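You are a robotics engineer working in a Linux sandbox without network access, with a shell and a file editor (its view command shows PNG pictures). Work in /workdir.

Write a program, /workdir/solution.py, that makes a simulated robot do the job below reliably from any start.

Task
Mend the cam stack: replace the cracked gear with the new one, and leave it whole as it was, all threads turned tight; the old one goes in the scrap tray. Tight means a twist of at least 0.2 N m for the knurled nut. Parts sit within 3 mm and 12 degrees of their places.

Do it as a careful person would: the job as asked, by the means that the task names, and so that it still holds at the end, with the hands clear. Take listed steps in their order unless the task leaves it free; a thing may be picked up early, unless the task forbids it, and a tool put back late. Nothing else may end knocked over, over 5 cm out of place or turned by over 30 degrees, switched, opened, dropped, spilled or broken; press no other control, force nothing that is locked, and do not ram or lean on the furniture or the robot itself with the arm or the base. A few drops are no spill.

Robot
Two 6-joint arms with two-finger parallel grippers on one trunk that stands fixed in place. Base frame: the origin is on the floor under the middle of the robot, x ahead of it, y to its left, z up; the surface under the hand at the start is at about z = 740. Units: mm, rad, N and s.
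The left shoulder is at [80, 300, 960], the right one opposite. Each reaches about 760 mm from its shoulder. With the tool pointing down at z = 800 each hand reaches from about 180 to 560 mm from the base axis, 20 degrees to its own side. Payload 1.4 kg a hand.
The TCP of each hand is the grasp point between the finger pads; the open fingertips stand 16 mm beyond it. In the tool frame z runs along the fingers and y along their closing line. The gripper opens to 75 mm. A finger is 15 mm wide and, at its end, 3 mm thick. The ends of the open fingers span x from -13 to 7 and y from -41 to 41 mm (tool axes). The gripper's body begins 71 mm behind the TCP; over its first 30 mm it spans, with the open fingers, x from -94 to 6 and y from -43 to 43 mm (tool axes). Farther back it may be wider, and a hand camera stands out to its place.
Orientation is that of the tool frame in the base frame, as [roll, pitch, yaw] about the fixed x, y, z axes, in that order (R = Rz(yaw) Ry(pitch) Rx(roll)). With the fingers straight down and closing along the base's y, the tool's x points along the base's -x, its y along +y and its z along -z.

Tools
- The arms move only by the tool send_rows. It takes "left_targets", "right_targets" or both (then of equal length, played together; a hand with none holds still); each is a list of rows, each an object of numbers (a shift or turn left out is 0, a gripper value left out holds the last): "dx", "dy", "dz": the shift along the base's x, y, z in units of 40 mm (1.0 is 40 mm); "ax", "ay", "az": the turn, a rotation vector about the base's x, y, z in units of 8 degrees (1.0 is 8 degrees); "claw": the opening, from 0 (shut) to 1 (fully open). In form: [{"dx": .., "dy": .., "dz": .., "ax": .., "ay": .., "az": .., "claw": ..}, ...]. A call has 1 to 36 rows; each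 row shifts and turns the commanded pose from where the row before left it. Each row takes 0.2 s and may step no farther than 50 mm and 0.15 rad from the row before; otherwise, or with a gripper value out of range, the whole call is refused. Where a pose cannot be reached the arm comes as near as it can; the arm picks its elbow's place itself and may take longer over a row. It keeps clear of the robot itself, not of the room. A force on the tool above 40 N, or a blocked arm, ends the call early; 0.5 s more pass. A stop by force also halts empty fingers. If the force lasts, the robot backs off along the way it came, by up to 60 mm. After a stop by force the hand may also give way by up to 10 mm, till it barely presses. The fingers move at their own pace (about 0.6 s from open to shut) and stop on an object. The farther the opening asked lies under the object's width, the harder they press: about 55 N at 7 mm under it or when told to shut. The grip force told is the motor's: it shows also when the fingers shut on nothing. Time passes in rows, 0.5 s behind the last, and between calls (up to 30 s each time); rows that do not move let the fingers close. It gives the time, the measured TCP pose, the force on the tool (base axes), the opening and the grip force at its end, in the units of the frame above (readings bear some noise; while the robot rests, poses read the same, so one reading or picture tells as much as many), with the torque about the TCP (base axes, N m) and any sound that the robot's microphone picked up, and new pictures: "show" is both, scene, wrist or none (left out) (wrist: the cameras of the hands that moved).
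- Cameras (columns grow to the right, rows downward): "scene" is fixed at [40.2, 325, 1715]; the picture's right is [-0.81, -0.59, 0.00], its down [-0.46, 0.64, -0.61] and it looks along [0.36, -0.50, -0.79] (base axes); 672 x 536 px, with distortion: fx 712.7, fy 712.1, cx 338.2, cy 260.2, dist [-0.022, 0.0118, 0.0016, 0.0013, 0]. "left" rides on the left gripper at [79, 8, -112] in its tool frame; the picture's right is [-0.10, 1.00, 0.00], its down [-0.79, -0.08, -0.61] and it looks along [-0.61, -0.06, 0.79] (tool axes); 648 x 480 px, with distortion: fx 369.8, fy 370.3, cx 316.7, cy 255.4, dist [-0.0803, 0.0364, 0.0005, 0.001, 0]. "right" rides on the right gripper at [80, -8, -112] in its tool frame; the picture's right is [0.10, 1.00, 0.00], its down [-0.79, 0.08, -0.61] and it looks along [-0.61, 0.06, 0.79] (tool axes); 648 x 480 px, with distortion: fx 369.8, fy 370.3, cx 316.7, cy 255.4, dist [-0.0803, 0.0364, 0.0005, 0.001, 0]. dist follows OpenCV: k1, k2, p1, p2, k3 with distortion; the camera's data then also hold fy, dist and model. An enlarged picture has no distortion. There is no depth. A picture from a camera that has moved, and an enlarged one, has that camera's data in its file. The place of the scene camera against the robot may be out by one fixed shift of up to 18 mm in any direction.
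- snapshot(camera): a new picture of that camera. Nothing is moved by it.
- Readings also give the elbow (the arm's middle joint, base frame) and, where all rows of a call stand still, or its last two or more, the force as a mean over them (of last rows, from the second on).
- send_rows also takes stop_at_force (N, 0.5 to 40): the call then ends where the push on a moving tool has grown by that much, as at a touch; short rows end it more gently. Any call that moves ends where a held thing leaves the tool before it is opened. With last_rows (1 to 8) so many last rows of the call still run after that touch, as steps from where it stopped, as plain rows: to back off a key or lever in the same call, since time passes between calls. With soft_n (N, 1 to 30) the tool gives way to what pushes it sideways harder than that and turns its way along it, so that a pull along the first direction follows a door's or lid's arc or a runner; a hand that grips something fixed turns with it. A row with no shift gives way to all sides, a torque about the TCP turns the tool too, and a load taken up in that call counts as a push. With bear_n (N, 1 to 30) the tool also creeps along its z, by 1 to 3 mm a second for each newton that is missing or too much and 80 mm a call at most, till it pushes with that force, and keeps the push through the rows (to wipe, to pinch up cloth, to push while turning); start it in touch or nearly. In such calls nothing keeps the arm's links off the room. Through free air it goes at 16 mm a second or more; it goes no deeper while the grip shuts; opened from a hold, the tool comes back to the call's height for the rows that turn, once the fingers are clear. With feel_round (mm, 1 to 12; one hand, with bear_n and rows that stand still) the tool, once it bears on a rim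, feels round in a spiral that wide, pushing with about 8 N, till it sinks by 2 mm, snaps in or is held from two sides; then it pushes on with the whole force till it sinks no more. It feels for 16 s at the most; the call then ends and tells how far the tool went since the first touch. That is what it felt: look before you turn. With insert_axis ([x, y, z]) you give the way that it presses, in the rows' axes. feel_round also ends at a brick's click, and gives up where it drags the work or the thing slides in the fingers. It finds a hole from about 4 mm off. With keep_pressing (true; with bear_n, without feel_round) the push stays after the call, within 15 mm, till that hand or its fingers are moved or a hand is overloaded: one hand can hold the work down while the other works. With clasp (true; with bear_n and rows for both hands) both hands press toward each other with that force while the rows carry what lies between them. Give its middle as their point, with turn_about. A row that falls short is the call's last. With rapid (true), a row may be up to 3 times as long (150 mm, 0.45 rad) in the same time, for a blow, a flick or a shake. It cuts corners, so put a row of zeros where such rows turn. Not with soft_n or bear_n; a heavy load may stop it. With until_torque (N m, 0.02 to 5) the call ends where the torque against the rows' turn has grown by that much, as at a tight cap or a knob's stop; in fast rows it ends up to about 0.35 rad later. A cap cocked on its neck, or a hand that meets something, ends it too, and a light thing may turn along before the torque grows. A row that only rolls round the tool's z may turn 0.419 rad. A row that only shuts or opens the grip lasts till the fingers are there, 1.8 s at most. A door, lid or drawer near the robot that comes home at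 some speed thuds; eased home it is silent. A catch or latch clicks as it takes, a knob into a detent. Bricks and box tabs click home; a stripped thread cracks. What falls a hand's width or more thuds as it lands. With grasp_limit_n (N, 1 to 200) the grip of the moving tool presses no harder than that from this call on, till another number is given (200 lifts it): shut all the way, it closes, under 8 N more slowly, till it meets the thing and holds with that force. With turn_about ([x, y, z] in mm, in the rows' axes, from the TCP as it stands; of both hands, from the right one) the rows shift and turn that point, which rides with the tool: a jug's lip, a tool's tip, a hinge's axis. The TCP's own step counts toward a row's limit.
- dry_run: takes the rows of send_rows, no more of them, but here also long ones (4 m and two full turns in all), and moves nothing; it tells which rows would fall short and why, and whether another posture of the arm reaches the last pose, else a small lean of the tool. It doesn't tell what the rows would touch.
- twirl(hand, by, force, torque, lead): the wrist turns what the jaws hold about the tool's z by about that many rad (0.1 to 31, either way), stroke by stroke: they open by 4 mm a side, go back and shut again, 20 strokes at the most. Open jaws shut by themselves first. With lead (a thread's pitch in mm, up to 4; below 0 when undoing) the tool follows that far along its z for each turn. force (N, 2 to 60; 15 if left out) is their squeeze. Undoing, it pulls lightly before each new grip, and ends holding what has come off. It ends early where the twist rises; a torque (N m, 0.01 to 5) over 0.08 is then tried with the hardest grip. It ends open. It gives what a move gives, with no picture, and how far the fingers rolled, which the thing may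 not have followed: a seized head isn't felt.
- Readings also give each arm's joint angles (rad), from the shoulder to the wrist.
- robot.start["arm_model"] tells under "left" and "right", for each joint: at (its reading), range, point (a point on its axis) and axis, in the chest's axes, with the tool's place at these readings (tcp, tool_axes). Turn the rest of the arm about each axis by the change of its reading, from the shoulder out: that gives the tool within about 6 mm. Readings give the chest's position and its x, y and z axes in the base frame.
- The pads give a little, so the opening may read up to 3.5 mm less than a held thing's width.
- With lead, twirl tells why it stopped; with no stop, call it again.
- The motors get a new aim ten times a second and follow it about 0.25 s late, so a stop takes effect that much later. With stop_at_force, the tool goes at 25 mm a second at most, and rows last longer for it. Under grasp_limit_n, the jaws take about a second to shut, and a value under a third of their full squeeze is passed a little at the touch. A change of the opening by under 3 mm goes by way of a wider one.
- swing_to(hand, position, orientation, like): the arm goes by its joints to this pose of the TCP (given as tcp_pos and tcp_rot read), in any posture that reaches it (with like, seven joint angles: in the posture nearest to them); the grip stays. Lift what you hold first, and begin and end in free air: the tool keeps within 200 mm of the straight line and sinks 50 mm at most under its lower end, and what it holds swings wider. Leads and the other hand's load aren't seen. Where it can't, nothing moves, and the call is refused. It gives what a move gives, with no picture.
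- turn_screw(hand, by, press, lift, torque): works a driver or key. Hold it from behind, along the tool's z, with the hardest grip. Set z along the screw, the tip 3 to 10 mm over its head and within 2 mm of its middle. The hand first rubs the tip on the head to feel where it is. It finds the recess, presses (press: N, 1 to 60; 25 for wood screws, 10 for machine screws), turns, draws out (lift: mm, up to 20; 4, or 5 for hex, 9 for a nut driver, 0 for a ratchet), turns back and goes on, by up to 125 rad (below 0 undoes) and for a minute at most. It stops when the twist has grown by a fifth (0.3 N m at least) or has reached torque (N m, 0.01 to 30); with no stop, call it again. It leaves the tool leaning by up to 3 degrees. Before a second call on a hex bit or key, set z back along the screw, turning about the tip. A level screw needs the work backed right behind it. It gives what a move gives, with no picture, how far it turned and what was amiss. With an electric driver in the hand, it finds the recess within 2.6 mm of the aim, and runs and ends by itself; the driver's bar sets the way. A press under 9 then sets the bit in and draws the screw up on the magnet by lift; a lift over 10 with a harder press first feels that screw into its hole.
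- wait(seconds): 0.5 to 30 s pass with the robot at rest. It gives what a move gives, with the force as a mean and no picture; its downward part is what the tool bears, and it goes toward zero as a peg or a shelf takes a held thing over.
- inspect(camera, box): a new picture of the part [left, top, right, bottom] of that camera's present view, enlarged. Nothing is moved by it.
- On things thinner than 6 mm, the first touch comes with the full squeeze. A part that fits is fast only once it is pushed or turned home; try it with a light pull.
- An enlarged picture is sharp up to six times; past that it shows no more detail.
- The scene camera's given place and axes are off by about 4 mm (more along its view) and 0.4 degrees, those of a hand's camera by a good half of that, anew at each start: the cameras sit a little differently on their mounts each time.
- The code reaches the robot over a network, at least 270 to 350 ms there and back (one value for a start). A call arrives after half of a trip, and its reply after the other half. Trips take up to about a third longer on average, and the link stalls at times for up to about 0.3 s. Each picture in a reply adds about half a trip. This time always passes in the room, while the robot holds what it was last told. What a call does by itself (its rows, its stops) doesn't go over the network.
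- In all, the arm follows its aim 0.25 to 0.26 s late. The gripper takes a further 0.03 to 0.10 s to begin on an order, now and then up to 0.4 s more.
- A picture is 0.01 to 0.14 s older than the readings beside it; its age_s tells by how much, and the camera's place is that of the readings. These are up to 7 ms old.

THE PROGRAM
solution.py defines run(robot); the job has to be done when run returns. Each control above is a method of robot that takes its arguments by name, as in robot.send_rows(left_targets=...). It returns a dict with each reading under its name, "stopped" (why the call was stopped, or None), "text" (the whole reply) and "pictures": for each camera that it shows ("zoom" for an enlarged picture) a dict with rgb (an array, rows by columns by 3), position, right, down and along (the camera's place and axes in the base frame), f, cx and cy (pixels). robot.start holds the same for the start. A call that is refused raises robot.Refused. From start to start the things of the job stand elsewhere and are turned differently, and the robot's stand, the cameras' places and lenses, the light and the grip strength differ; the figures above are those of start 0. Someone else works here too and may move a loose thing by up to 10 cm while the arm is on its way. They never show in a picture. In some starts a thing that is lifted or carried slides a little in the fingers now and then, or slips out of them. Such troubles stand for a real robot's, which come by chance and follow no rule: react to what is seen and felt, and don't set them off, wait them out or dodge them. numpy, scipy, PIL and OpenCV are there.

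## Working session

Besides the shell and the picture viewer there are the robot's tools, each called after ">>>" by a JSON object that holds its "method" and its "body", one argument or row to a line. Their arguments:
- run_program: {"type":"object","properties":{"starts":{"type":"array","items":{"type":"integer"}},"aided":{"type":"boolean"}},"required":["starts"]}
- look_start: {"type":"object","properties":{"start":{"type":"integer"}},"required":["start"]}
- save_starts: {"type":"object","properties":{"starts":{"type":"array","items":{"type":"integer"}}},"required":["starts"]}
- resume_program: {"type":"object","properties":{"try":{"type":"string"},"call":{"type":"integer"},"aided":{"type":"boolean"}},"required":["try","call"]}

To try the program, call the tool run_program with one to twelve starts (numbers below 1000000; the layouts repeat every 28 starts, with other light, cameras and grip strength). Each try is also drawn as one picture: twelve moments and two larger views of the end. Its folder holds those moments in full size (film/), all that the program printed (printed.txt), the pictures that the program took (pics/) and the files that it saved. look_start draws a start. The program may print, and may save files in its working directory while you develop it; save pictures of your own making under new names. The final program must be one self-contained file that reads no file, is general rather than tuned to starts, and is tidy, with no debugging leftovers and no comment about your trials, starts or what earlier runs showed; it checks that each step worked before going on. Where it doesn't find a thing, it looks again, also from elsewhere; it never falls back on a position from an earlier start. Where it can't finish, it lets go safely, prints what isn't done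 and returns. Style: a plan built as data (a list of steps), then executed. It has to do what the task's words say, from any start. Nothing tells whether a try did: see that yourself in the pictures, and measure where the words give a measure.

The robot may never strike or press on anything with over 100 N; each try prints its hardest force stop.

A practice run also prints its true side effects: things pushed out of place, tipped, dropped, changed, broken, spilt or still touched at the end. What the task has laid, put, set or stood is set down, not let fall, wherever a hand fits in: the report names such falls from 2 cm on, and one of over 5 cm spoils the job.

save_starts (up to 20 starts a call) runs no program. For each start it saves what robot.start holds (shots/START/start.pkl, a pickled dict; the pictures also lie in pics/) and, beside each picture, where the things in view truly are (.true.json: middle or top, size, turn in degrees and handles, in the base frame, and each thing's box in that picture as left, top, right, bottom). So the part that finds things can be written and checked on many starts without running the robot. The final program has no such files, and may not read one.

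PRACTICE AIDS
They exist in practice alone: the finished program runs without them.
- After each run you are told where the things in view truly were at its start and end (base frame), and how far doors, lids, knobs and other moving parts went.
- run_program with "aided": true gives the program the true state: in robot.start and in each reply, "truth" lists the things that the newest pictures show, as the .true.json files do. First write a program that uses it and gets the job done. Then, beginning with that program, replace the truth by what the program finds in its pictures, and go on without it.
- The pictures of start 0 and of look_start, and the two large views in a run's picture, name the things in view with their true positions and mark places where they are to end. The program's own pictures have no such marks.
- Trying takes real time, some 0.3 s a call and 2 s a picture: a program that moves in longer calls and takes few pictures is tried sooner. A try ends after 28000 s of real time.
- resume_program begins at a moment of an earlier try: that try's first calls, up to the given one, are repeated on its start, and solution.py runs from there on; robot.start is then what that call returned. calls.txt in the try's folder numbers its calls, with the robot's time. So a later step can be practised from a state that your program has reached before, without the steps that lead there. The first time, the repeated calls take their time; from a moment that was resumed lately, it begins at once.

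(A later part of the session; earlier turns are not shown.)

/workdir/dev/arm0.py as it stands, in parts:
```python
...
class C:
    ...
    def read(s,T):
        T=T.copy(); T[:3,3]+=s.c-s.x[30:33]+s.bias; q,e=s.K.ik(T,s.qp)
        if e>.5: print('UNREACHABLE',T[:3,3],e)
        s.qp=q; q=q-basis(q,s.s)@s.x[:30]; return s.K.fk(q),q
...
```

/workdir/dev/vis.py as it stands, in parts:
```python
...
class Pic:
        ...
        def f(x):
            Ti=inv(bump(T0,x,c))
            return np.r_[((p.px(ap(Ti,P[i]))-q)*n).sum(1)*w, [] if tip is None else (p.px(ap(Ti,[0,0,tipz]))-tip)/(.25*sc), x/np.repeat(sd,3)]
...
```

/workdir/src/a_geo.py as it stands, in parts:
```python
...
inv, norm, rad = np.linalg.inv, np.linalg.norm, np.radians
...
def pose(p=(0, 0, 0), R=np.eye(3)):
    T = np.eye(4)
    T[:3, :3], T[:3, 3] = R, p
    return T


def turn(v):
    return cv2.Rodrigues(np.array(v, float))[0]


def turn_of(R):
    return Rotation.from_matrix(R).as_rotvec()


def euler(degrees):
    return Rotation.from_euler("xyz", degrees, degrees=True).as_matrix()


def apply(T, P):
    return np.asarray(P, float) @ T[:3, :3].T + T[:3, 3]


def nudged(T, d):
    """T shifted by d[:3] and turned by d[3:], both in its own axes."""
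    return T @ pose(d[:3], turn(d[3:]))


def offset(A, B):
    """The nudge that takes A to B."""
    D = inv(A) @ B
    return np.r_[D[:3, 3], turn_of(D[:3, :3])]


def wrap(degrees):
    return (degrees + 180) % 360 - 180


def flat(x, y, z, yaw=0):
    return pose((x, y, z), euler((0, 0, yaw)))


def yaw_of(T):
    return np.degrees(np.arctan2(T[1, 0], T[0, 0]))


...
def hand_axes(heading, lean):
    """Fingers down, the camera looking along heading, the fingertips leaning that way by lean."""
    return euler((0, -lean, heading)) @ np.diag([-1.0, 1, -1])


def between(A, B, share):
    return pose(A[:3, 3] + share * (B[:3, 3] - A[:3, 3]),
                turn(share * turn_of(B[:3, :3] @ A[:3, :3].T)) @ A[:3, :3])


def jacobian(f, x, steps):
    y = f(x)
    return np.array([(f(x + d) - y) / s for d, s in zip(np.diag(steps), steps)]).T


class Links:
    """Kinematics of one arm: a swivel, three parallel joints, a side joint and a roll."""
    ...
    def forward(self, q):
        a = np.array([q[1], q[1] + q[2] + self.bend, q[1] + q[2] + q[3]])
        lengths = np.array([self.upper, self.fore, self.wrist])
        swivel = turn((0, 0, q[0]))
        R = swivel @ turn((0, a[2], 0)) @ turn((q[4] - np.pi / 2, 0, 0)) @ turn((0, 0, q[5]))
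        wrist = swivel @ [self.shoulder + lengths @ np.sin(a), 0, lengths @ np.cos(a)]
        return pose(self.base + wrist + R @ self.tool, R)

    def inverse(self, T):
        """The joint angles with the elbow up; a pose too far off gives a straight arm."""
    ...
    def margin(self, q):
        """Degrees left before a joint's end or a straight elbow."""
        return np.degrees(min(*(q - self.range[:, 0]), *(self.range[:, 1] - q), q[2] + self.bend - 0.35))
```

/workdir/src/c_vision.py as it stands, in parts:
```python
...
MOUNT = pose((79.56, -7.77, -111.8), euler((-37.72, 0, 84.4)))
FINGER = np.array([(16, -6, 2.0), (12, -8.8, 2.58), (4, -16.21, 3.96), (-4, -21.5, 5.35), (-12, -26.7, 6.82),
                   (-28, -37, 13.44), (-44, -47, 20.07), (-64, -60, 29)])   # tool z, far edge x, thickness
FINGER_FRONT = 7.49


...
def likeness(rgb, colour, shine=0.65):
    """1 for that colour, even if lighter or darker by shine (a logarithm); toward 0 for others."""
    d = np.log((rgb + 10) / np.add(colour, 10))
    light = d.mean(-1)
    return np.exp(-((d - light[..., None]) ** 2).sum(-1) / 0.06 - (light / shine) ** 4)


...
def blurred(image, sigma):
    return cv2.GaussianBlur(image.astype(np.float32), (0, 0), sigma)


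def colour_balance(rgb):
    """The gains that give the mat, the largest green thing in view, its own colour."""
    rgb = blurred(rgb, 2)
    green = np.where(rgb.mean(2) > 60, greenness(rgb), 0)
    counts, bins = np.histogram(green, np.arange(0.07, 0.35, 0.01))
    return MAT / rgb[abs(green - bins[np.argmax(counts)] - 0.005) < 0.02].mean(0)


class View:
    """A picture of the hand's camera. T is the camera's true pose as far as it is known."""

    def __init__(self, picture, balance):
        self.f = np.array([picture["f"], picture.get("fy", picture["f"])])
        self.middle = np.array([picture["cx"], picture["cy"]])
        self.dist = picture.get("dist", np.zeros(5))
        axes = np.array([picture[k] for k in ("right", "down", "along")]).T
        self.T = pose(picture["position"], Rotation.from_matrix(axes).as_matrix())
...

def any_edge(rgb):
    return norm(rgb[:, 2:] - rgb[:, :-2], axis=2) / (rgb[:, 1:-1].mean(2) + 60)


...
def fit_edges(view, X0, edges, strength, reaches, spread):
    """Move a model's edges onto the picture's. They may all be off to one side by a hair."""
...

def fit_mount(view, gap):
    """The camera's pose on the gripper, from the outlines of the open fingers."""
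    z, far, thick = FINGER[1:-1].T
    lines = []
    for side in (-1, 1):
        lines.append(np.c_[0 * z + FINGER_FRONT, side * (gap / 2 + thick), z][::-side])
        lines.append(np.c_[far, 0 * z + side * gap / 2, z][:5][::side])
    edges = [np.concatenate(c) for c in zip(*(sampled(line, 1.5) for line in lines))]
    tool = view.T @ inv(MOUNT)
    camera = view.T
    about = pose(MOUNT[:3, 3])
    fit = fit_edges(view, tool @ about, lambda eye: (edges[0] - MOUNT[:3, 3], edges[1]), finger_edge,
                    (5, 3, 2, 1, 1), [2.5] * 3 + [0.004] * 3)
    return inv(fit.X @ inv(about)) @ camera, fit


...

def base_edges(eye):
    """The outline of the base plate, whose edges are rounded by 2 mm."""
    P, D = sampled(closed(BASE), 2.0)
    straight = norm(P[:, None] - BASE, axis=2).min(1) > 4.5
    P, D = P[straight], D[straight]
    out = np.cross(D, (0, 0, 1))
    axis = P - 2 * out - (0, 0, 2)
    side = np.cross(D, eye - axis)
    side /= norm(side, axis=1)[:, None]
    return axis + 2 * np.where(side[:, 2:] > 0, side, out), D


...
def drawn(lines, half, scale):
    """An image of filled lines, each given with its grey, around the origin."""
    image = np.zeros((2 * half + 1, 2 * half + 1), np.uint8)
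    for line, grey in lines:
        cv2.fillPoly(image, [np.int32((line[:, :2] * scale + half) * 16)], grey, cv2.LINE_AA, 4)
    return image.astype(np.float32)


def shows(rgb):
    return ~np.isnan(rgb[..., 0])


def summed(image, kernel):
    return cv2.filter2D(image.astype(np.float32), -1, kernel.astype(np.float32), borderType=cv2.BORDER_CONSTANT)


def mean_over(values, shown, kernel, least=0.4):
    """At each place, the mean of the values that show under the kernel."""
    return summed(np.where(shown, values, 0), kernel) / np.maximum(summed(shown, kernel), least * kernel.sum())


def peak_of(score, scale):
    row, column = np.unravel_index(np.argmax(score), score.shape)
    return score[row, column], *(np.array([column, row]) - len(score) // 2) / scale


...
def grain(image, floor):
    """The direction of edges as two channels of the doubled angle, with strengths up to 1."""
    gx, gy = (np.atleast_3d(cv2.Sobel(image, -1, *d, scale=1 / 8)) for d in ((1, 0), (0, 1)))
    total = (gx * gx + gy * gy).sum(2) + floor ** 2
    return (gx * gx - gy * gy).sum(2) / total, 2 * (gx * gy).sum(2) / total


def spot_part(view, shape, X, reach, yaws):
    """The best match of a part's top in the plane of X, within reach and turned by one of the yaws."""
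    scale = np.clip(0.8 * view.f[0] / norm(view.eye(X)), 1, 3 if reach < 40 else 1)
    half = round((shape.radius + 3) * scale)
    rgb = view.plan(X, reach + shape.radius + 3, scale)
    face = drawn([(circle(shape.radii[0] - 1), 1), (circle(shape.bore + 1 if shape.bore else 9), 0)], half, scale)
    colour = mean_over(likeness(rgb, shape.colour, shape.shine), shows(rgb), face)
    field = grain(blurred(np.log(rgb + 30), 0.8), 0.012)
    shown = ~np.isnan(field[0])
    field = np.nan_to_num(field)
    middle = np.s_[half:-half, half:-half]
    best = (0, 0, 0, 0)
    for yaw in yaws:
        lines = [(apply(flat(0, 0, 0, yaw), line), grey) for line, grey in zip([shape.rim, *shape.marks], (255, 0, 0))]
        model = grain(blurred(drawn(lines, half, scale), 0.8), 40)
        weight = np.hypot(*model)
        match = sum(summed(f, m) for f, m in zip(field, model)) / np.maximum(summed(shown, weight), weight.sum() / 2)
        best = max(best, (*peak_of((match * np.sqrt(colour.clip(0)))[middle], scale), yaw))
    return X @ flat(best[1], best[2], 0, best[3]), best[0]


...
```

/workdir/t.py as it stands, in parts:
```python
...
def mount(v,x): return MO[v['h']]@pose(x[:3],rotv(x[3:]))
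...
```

```bash
cd /workdir; cat > src/b_parts.py <<'E'


# ---------------------------------------------------------------- the kit
# The stack's frame has the base's axes, its origin on the floor under the shaft, the key toward -x.
# A part's frame lies in the middle of its top face, its keyway toward -x.

TABLE, BASE_TOP, BOSS, POST_TOP = 740.0, 748.0, 774.0, 794.0
KEY_TOP, SHOULDER, THREAD_TOP, STUD_TOP = 848.0, 858.0, 865.0, 873.0
PITCH = 1.2
KIT_BORDER = 240.0
MAT = np.array([124.0, 139.0, 111.0])


def loop(points, z=0.0):
    """A closed line in a level plane, with its inside to the left."""
    return np.c_[points, np.full(len(points), z)]


def circle(radius, z=0.0, count=60):
    angles = np.arange(count) * 2 * np.pi / count
    return loop(np.c_[np.cos(angles) * radius, np.sin(angles) * radius], z)


def oblong(x, y, corner=0.0):
    ring = circle(corner, count=24) @ turn((0, 0, -0.13))
    return ring + np.sign(circle(1, count=24) @ turn((0, 0, -0.13))) * (x - corner, y - corner, 0)


def lobed(radii, lobes, phase=0.0, profile=()):
    """A rim that goes from each lobe (0, 1) down to the next hollow (1, 0) by the profile's points."""
    angles = np.arange(0, 360, 0.5)
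    share = np.interp(abs(wrap((angles - phase) * lobes)) / 180, *zip((0, 1), *profile, (1, 0)))
    return circle(np.interp(share, (0, 1), radii), count=len(angles))


def box(x, y, z):
    return np.array([(a, b, c) for a in x for b in y for c in z], float)


def tube(radius, low, high):
    return np.r_[circle(radius, low, 16), circle(radius, high, 16)]


def sampled(line, step):
    """Points along an open line, and its direction at each."""
    along = np.r_[0, np.cumsum(norm(np.diff(line, axis=0), axis=1))]
    s = np.arange(step / 2, along[-1], step)
    P, before, after = (np.array([np.interp(s + d, along, c) for c in line.T]).T for d in (0, -step / 3, step / 3))
    return P, (after - before) / norm(after - before, axis=1)[:, None]


def closed(line):
    return np.r_[line, line[:1]]


@dataclass(eq=False)
class Shape:
    """A flat thing: the rim of its top, the holes and marks on it, and how deep its wall shows."""
    name: str
    colour: tuple
    height: float
    wall: float
    rim: np.ndarray
    marks: list
    period: float = 360
    yaw_step: float = 3
    shine: float = 0.65

    @property
    def keyed(self):
        return self.period == 360

    @property
    def radius(self):
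        return norm(self.rim, axis=1).max()

    @property
    def body(self):
        return tube(self.radius + 1, -self.height, 0)

    def edges(self, eye):
        """Points on the edges that show from there, and their directions."""
        step = self.radius / 40
        P, D = sampled(closed(self.rim), step)
        foot = P - (0, 0, self.wall)
        sight = (eye - foot)[:, :2] / norm((eye - foot)[:, :2], axis=1)[:, None]
        near = (sight[:, 0] * D[:, 1] - sight[:, 1] * D[:, 0] > 0.3) & ((foot[:, :2] * sight).sum(1) > 0)
        near &= self.wall > 0
        lines = [(P, D), (foot[near], D[near]), *(sampled(closed(mark[::-1]), step) for mark in self.marks)]
        return [np.concatenate(column) for column in zip(*lines)]


BASE = loop([(-37, -62), (53, -62), (53, 62), (-37, 62)])
KEYED_HOLE = loop([(-5.9, -2.7), *np.roll(circle(6.5)[:, :2], 25, 0)[:51], (-5.9, 2.7), (-9.3, 2.7), (-9.3, -2.7)])
ARROW = loop([(-16.8, -2.9), (-10.4, 0), (-16.8, 2.9)])

CAMS = [Shape(name + " cam", colour, 10, 7, lobed((20.85, 23.85), *lobes), [KEYED_HOLE, ARROW])
        for name, colour, *lobes in (("red", (165, 48, 43), 9, 30, [(0.375, 1), (0.6, 0)]),
                                     ("blue", (48, 82, 142), 3, 30, [(0.2, 0.92), (0.8, 0.08)]),
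                                     ("yellow", (200, 162, 42), 4, 45, [(0.33, 0.87), (0.67, 0.5)]),
                                     ("green", (52, 122, 65), 4, 0, [(0.6, 1), (0.845, 0)]),
                                     ("black", (46, 43, 42), 6, 30),
                                     ("orange", (190, 95, 38), 5, 54, [(0.44, 1), (0.555, 0)]))]
OLD_GEAR, NEW_GEAR = (Shape(name, colour, 16, 16, lobed((24, 26), 40), [KEYED_HOLE], yaw_step=1.5)
                      for name, colour in (("cracked gear", (195, 152, 80)), ("new gear", (235, 232, 222))))
PLATE = Shape("pressure plate", (160, 156, 150), 8, 0, circle(16.1), [circle(7.2)], period=3, shine=1.0)
NUT = Shape("knurled nut", (115, 88, 26), 15, 9.7, lobed((12, 13), 20), [circle(4.25)], period=18, shine=1.5)
TRAY = Shape("scrap tray", (165, 48, 43), 22, 0, oblong(54, 44, 8), [], period=180)
E
python3 - <<'E'
s=open('/workdir/src/c_vision.py').read()
a=s.index('class View'); b=s.index('def any_edge')
s=s[:a]+'''def fingers(gap):
    """For each finger, its cuts from tip to root, each as four corners in the tool's frame."""
    return [[box((x, FINGER_FRONT), side * (gap / 2 + np.array([0, thick])), [z]) for z, x, thick in FINGER]
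            for side in (-1, 1)]


class View:
    """A picture of the hand's camera. T is the camera's pose as far as it is known."""

    def __init__(self, picture, balance):
        self.f = np.array([picture["f"], picture["fy"]])
        self.middle = np.array([picture["cx"], picture["cy"]])
        self.dist = picture["dist"]
        axes = np.array([picture[k] for k in ("right", "down", "along")]).T
        self.T = pose(picture["position"], Rotation.from_matrix(axes).as_matrix())
        self.rgb = blurred(picture["rgb"] * balance, 0.7)

    def pixels(self, X, P):
        C = apply(inv(self.T) @ X, P)
        x, y = np.moveaxis(C[..., :2] / np.maximum(C[..., 2:], 5), -1, 0)
        k1, k2, p1, p2, k3 = self.dist
        r = np.minimum(x * x + y * y, 2)
        g = 1 + r * (k1 + r * (k2 + r * k3))
        return self.middle + self.f * np.stack([x * g + 2 * p1 * x * y + p2 * (r + 2 * x * x),
                                                y * g + 2 * p2 * x * y + p1 * (r + 2 * y * y)], -1)

    def colours(self, uv):
        """NaN outside the picture and where it is hidden."""
        return cv2.remap(self.rgb, uv.astype(np.float32), None, cv2.INTER_LINEAR, borderValue=[np.nan] * 3)

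    def eye(self, X):
        return apply(inv(X), self.T[:3, 3])

    def without(self, X, bodies):
        """The same view less what these convex bodies cover. Both share one T."""
        covered = np.zeros(self.rgb.shape[:2], np.uint8)
        for corners in bodies:
            cv2.fillConvexPoly(covered, cv2.convexHull(self.pixels(X, corners).round().astype(np.int32)), 1)
        view = copy(self)
        view.rgb = np.where(cv2.dilate(covered, np.ones((3, 3)))[..., None], np.float32("nan"), self.rgb)
        return view

    def plan(self, X, reach, scale):
        """The plane z = 0 of X seen from above, columns along x and rows along y."""
        steps = np.arange(-round(reach * scale), round(reach * scale) + 1) / scale
        x, y = np.meshgrid(steps, steps)
        return self.colours(self.pixels(X, np.stack([x, y, 0 * x], -1)))


'''+s[b:]
a=s.index('def fit_mount'); b=s.index('def base_edges')
s=s[:a]+'''def fit_mount(view):
    """The camera's pose on the gripper, from the outlines of the wide open fingers."""
    z, far, thick = FINGER[1:-1].T
    lines = []
    for side in (-1, 1):
        lines.append(np.c_[0 * z + FINGER_FRONT, side * (OPEN / 2 + thick), z][::-side])
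        lines.append(np.c_[far, 0 * z + side * OPEN / 2, z][:5][::side])
    P, D = (np.concatenate(column) for column in zip(*(sampled(apply(inv(MOUNT), line), 1.5) for line in lines)))
    fit = fit_edges(view, view.T, lambda eye: (P, D), finger_edge, (5, 3, 2, 1, 1), [2.5] * 3 + [0.004] * 3)
    return MOUNT @ inv(fit.X) @ view.T


'''+s[b:]
s=s.replace("FINGER_FRONT = 7.49\n","FINGER_FRONT, UNDERSIDE, OPEN = 7.49, -63.8, 75.0\n").replace("WASHER","PLATE")
a=s.index('def spot_part')
s=s[:a]+'''def spot_part(view, shape, X, reach, turned):
    """The best match of a thing's top in the plane of X, within reach and turned by so many degrees at most."""
    scale = np.clip(0.8 * view.f[0] / norm(view.eye(X)), 1, 3) if reach < 40 else 1.0
    half = round((shape.radius + 3) * scale)
    rgb = view.plan(X, reach + shape.radius + 3, scale)
    face = drawn([(0.9 * shape.rim, 1), *((1.2 * mark, 0) for mark in shape.marks)], half, scale)
    colour = np.sqrt(mean_over(likeness(rgb, shape.colour, shape.shine), shows(rgb), face).clip(0))
    field = np.array(grain(blurred(np.log(rgb + 30), 0.8), 0.012))
    shown, field = ~np.isnan(field[0]), np.nan_to_num(field)
    turned = min(turned, shape.period / 2)
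    best = (0, 0, 0, 0)
    for yaw in np.arange(-turned, turned, shape.yaw_step if reach < 40 else 8):
        lines = [(apply(flat(0, 0, 0, yaw), line), grey) for line, grey in zip([shape.rim, *shape.marks], (255, 0, 0))]
        model = grain(blurred(drawn(lines, half, scale), 0.8), 40)
        weight = np.hypot(*model)
        match = sum(map(summed, field, model)) / np.maximum(summed(shown, weight), weight.sum() / 2)
        best = max(best, (*peak_of((match * colour)[half:-half, half:-half], scale), yaw))
    return X @ flat(best[1], best[2], 0, best[3]), best[0]


def fit_part(view, shape, X):
    """A thing's pose by its edges. How far off it is, its size tells only roughly."""
    fit = fit_edges(view, X, shape.edges, any_edge, (1.2, 0.8, 0.5), [8, 8, 8, 0.15, 0.15, 0.2])
    doubt = 0.12 * view.eye(fit.X) / shape.radius
    fit.cov[:3, :3] += np.outer(doubt, doubt)
    return fit


def blend(X, spread, fit):
    """X, known to within spread, corrected by a fit. A fit far off means that the thing has shifted."""
    d, P = offset(X, fit.X), np.diag(np.square(spread))
    if d @ np.linalg.solve(P + 2 * fit.cov, d) > 18:
        P = P + np.diag([5, 5, 5, 0.15, 0.15, 0]) ** 2
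    return nudged(X, P @ np.linalg.solve(P + 2 * fit.cov, d))
'''
open('/workdir/src/c_vision.py','w').write(s)
E
sed -i '1,2d' src/a_geo.py; sed -i '1i from copy import copy\nfrom dataclasses import dataclass' src/a_geo.py; head -8 src/a_geo.py
cat > src/d_arm.py <<'E'


# ---------------------------------------------------------------- the arm

HAND = "right"
TIP = np.array([0, 0, 16.0])


class Trouble(Exception):
    """Something went wrong that a new attempt may mend."""


def hand_at(p, heading, lean):
    """The tool's pose with the middle of the fingertips at p."""
    R = hand_axes(heading, lean)
    return pose(p - R @ TIP, R)


def raised(T, by):
    return flat(0, 0, by) @ T


def tip_height(T):
    return apply(T, TIP)[2]


def heading_of(T):
    return wrap(yaw_of(T) + 180)


class Arm:
    """One arm, moved in the stack's frame. From its pictures it learns how its readings err.

    The errors x are those of a Kalman filter. For each joint: an offset, a slope and a bow over its
    angle, its play, and a rest that fades as it moves. Then the shift to the stack's frame, and a
    nudge to the camera's mount."""
    MIDDLE = rad([25, 40, 70, 70, 90, 30])
    SPREAD = np.r_[0.03, 0.03, 0.04, 0.04, 0.02, 0.02, [0.02] * 5, 0.01, [0.015] * 5, 0.01,
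                   0.002, 0.001, 0.001, 0.001, 0.002, 0.002, [0.002] * 6, 200, 200, 2, [0.4] * 3, [0.003] * 3]
    REST = slice(24, 30)
    STICKING = np.array([1.3, 1.1, 2.3])

    def __init__(self, robot):
        self.robot, self.links = robot, Links(robot.start, HAND)
        self.x, self.P = np.zeros(len(self.SPREAD)), np.diag(self.SPREAD ** 2)
        self.x[18], self.x[30:32] = -0.004, (-450, 100)
        self.q, self.side = self.MIDDLE, np.zeros(6)
        self.note(robot.start)
        self.aim = self.read
        picture = robot.start["pictures"][HAND]
        self.balance = colour_balance(picture["rgb"])
        view = View(picture, self.balance)
        self.told_mount, self.mount = inv(self.read) @ view.T, fit_mount(view)

    def note(self, reply):
        self.gap, self.twist = reply[HAND + "_finger_gap"], reply[HAND + "_torque"][2]
        self.read = pose(reply[HAND + "_tcp_pos"], euler(np.degrees(reply[HAND + "_tcp_rot"])))
        self.passed(self.links.inverse(self.read))

    def passed(self, q):
        fade = np.exp(-norm(q - self.q) / 0.5)
        self.side, self.q = np.clip(self.side + (q - self.q) / 0.004, -1, 1), q
        self.x[self.REST] *= fade
        self.P[self.REST] *= fade
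        self.P[:, self.REST] *= fade
        self.P[self.REST, self.REST] += np.diag(self.SPREAD[self.REST] ** 2) * (1 - fade ** 2)

    def errors(self, q, x):
        d = q - self.MIDDLE
        terms = [np.ones(6), np.r_[d[:5], np.sin(d[5])], np.r_[d[:5] ** 2, 1 - np.cos(d[5])], self.side, np.ones(6)]
        return (terms * x[:30].reshape(5, 6)).sum(0)

    def true(self, q, x):
        return pose(x[30:33]) @ self.links.forward(q + self.errors(q, x))

    def tool(self):
        return self.true(self.q, self.x)

    def camera(self, x):
        return nudged(self.true(self.q, x) @ self.mount, x[33:])

    def joints(self, T):
        """What the joints read when the tool truly is at T."""
        q = self.links.inverse(pose(-self.x[30:33]) @ T)
        return q - self.errors(q - self.errors(q, self.x), self.x)

    def reaches(self, T):
        return self.links.margin(self.joints(T)) > 4

    def view(self, picture=None):
        view = View(picture or self.robot.snapshot(camera=HAND)["pictures"][HAND], self.balance)
        self.read = view.T @ inv(self.told_mount)
        self.passed(self.links.inverse(self.read))
        view.T = self.camera(self.x)
        pieces = [np.r_[a, b] for cuts in fingers(self.gap) for a, b in zip(cuts, cuts[1:])]
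        return view.without(self.tool(), [*pieces, box((-100, 12), (-70, 70), (UNDERSIDE + 1, -90))])

    def learn(self, view, fit, X, spread, trusted=False):
        """Take in that a thing which stands at X, to within spread, was seen as in this fit."""
        seen = inv(view.T) @ fit.X

        def miss(x):
            return offset(X, self.camera(x) @ seen)

        y, J = miss(self.x), jacobian(miss, self.x, self.SPREAD / 1000)
        S = J @ self.P @ J.T + 2 * fit.cov + np.diag(np.square(spread))
        surprise = y @ np.linalg.solve(S, y)
        if surprise < 18 or trusted:
            gain = self.P @ J.T @ inv(S * max(1, surprise / 16))
            self.x, self.P = self.x - gain @ y, self.P - gain @ J @ self.P
            view.T[:] = self.camera(self.x)
            fit.X = view.T @ seen

    def send(self, way, gap=None, **options):
        """Lead the aim through these poses as read, within the joints' ranges. Returns why it stopped, if it did."""
        rows, passes = [], []
        for T in way:
            q = self.links.within(self.links.inverse(T))
            T = self.links.forward(q)
            shift, swing = T[:3, 3] - self.aim[:3, 3], turn_of(T[:3, :3] @ self.aim[:3, :3].T)
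            count = int(max(norm(shift) / 48, norm(swing) / (0.42 if options.get("rapid") else 0.145))) + 1
            row = dict(zip(("dx", "dy", "dz", "ax", "ay", "az"), (np.r_[shift / 40, swing / rad(8)] / count).tolist()))
            rows += [row] * count
            passes.append(q)
            self.aim = T
        rows.append({})
        if gap is not None:
            rows[0] = {**rows[0], "claw": min(gap / OPEN, 1.0)}
        for first in range(0, len(rows), 36):
            reply = self.robot.send_rows(**{HAND + "_targets": rows[first:first + 36]}, **options)
            if reply["stopped"]:
                self.note(reply)
                self.aim = self.read
                return reply["stopped"]
        for q in passes[:-2]:
            self.passed(q)
        self.note(reply)

    def lead(self, way_to_go):
        """The joints stick, so the aim has to lie this far beyond where the tool is to end."""
        lead, sign = self.aim[:3, 3] - self.read[:3, 3], np.sign(way_to_go)
        onward = sign * np.maximum(lead * sign, self.STICKING)
        return np.clip(np.where(abs(way_to_go) > 0.5, onward, lead), -3.5 * self.STICKING, 3.5 * self.STICKING)

    def glide(self, goal, step=10.0):
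        """Straight to the goal, by step mm a row."""
        end = self.links.forward(self.joints(goal))
        end = pose(self.lead(end[:3, 3] - self.read[:3, 3])) @ end
        count = int(norm(end[:3, 3] - self.aim[:3, 3]) / step) + 1
        return self.send([between(self.aim, end, (k + 1) / count) for k in range(count)])

    def miss(self, goal):
        return goal[:3, 3] - self.tool()[:3, 3]

    def grip(self, force):
        self.send([], 0, grasp_limit_n=force)
        self.send([])

    def open(self, gap):
        self.send([], gap)
E
python3 - <<'E'
s=open('/workdir/src/a_geo.py').read()
s+='''
    def within(self, q):
        low, high = self.range[:, 0] + rad(1), self.range[:, 1] - rad(1)
        low[2] = 0.37 - self.bend
        return np.clip(q, low, high)
'''
open('/workdir/src/a_geo.py','w').write(s)
E
tail -12 src/a_geo.py
```

```text
from copy import copy
from dataclasses import dataclass

import cv2
import numpy as np
from scipy.spatial.transform import Rotation

inv, norm, rad = np.linalg.inv, np.linalg.norm, np.radians
                                             self.upper + self.fore * np.cos(elbow))
        return np.array([swivel, lift, elbow - self.bend, pitch - lift - elbow + self.bend,
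                         np.pi / 2 - np.arcsin(R[1, 2]), np.arctan2(R[1, 0], R[1, 1])])

    def margin(self, q):
        """Degrees left before a joint's end or a straight elbow."""
        return np.degrees(min(*(q - self.range[:, 0]), *(self.range[:, 1] - q), q[2] + self.bend - 0.35))

    def within(self, q):
        low, high = self.range[:, 0] + rad(1), self.range[:, 1] - rad(1)
        low[2] = 0.37 - self.bend
        return np.clip(q, low, high)
```

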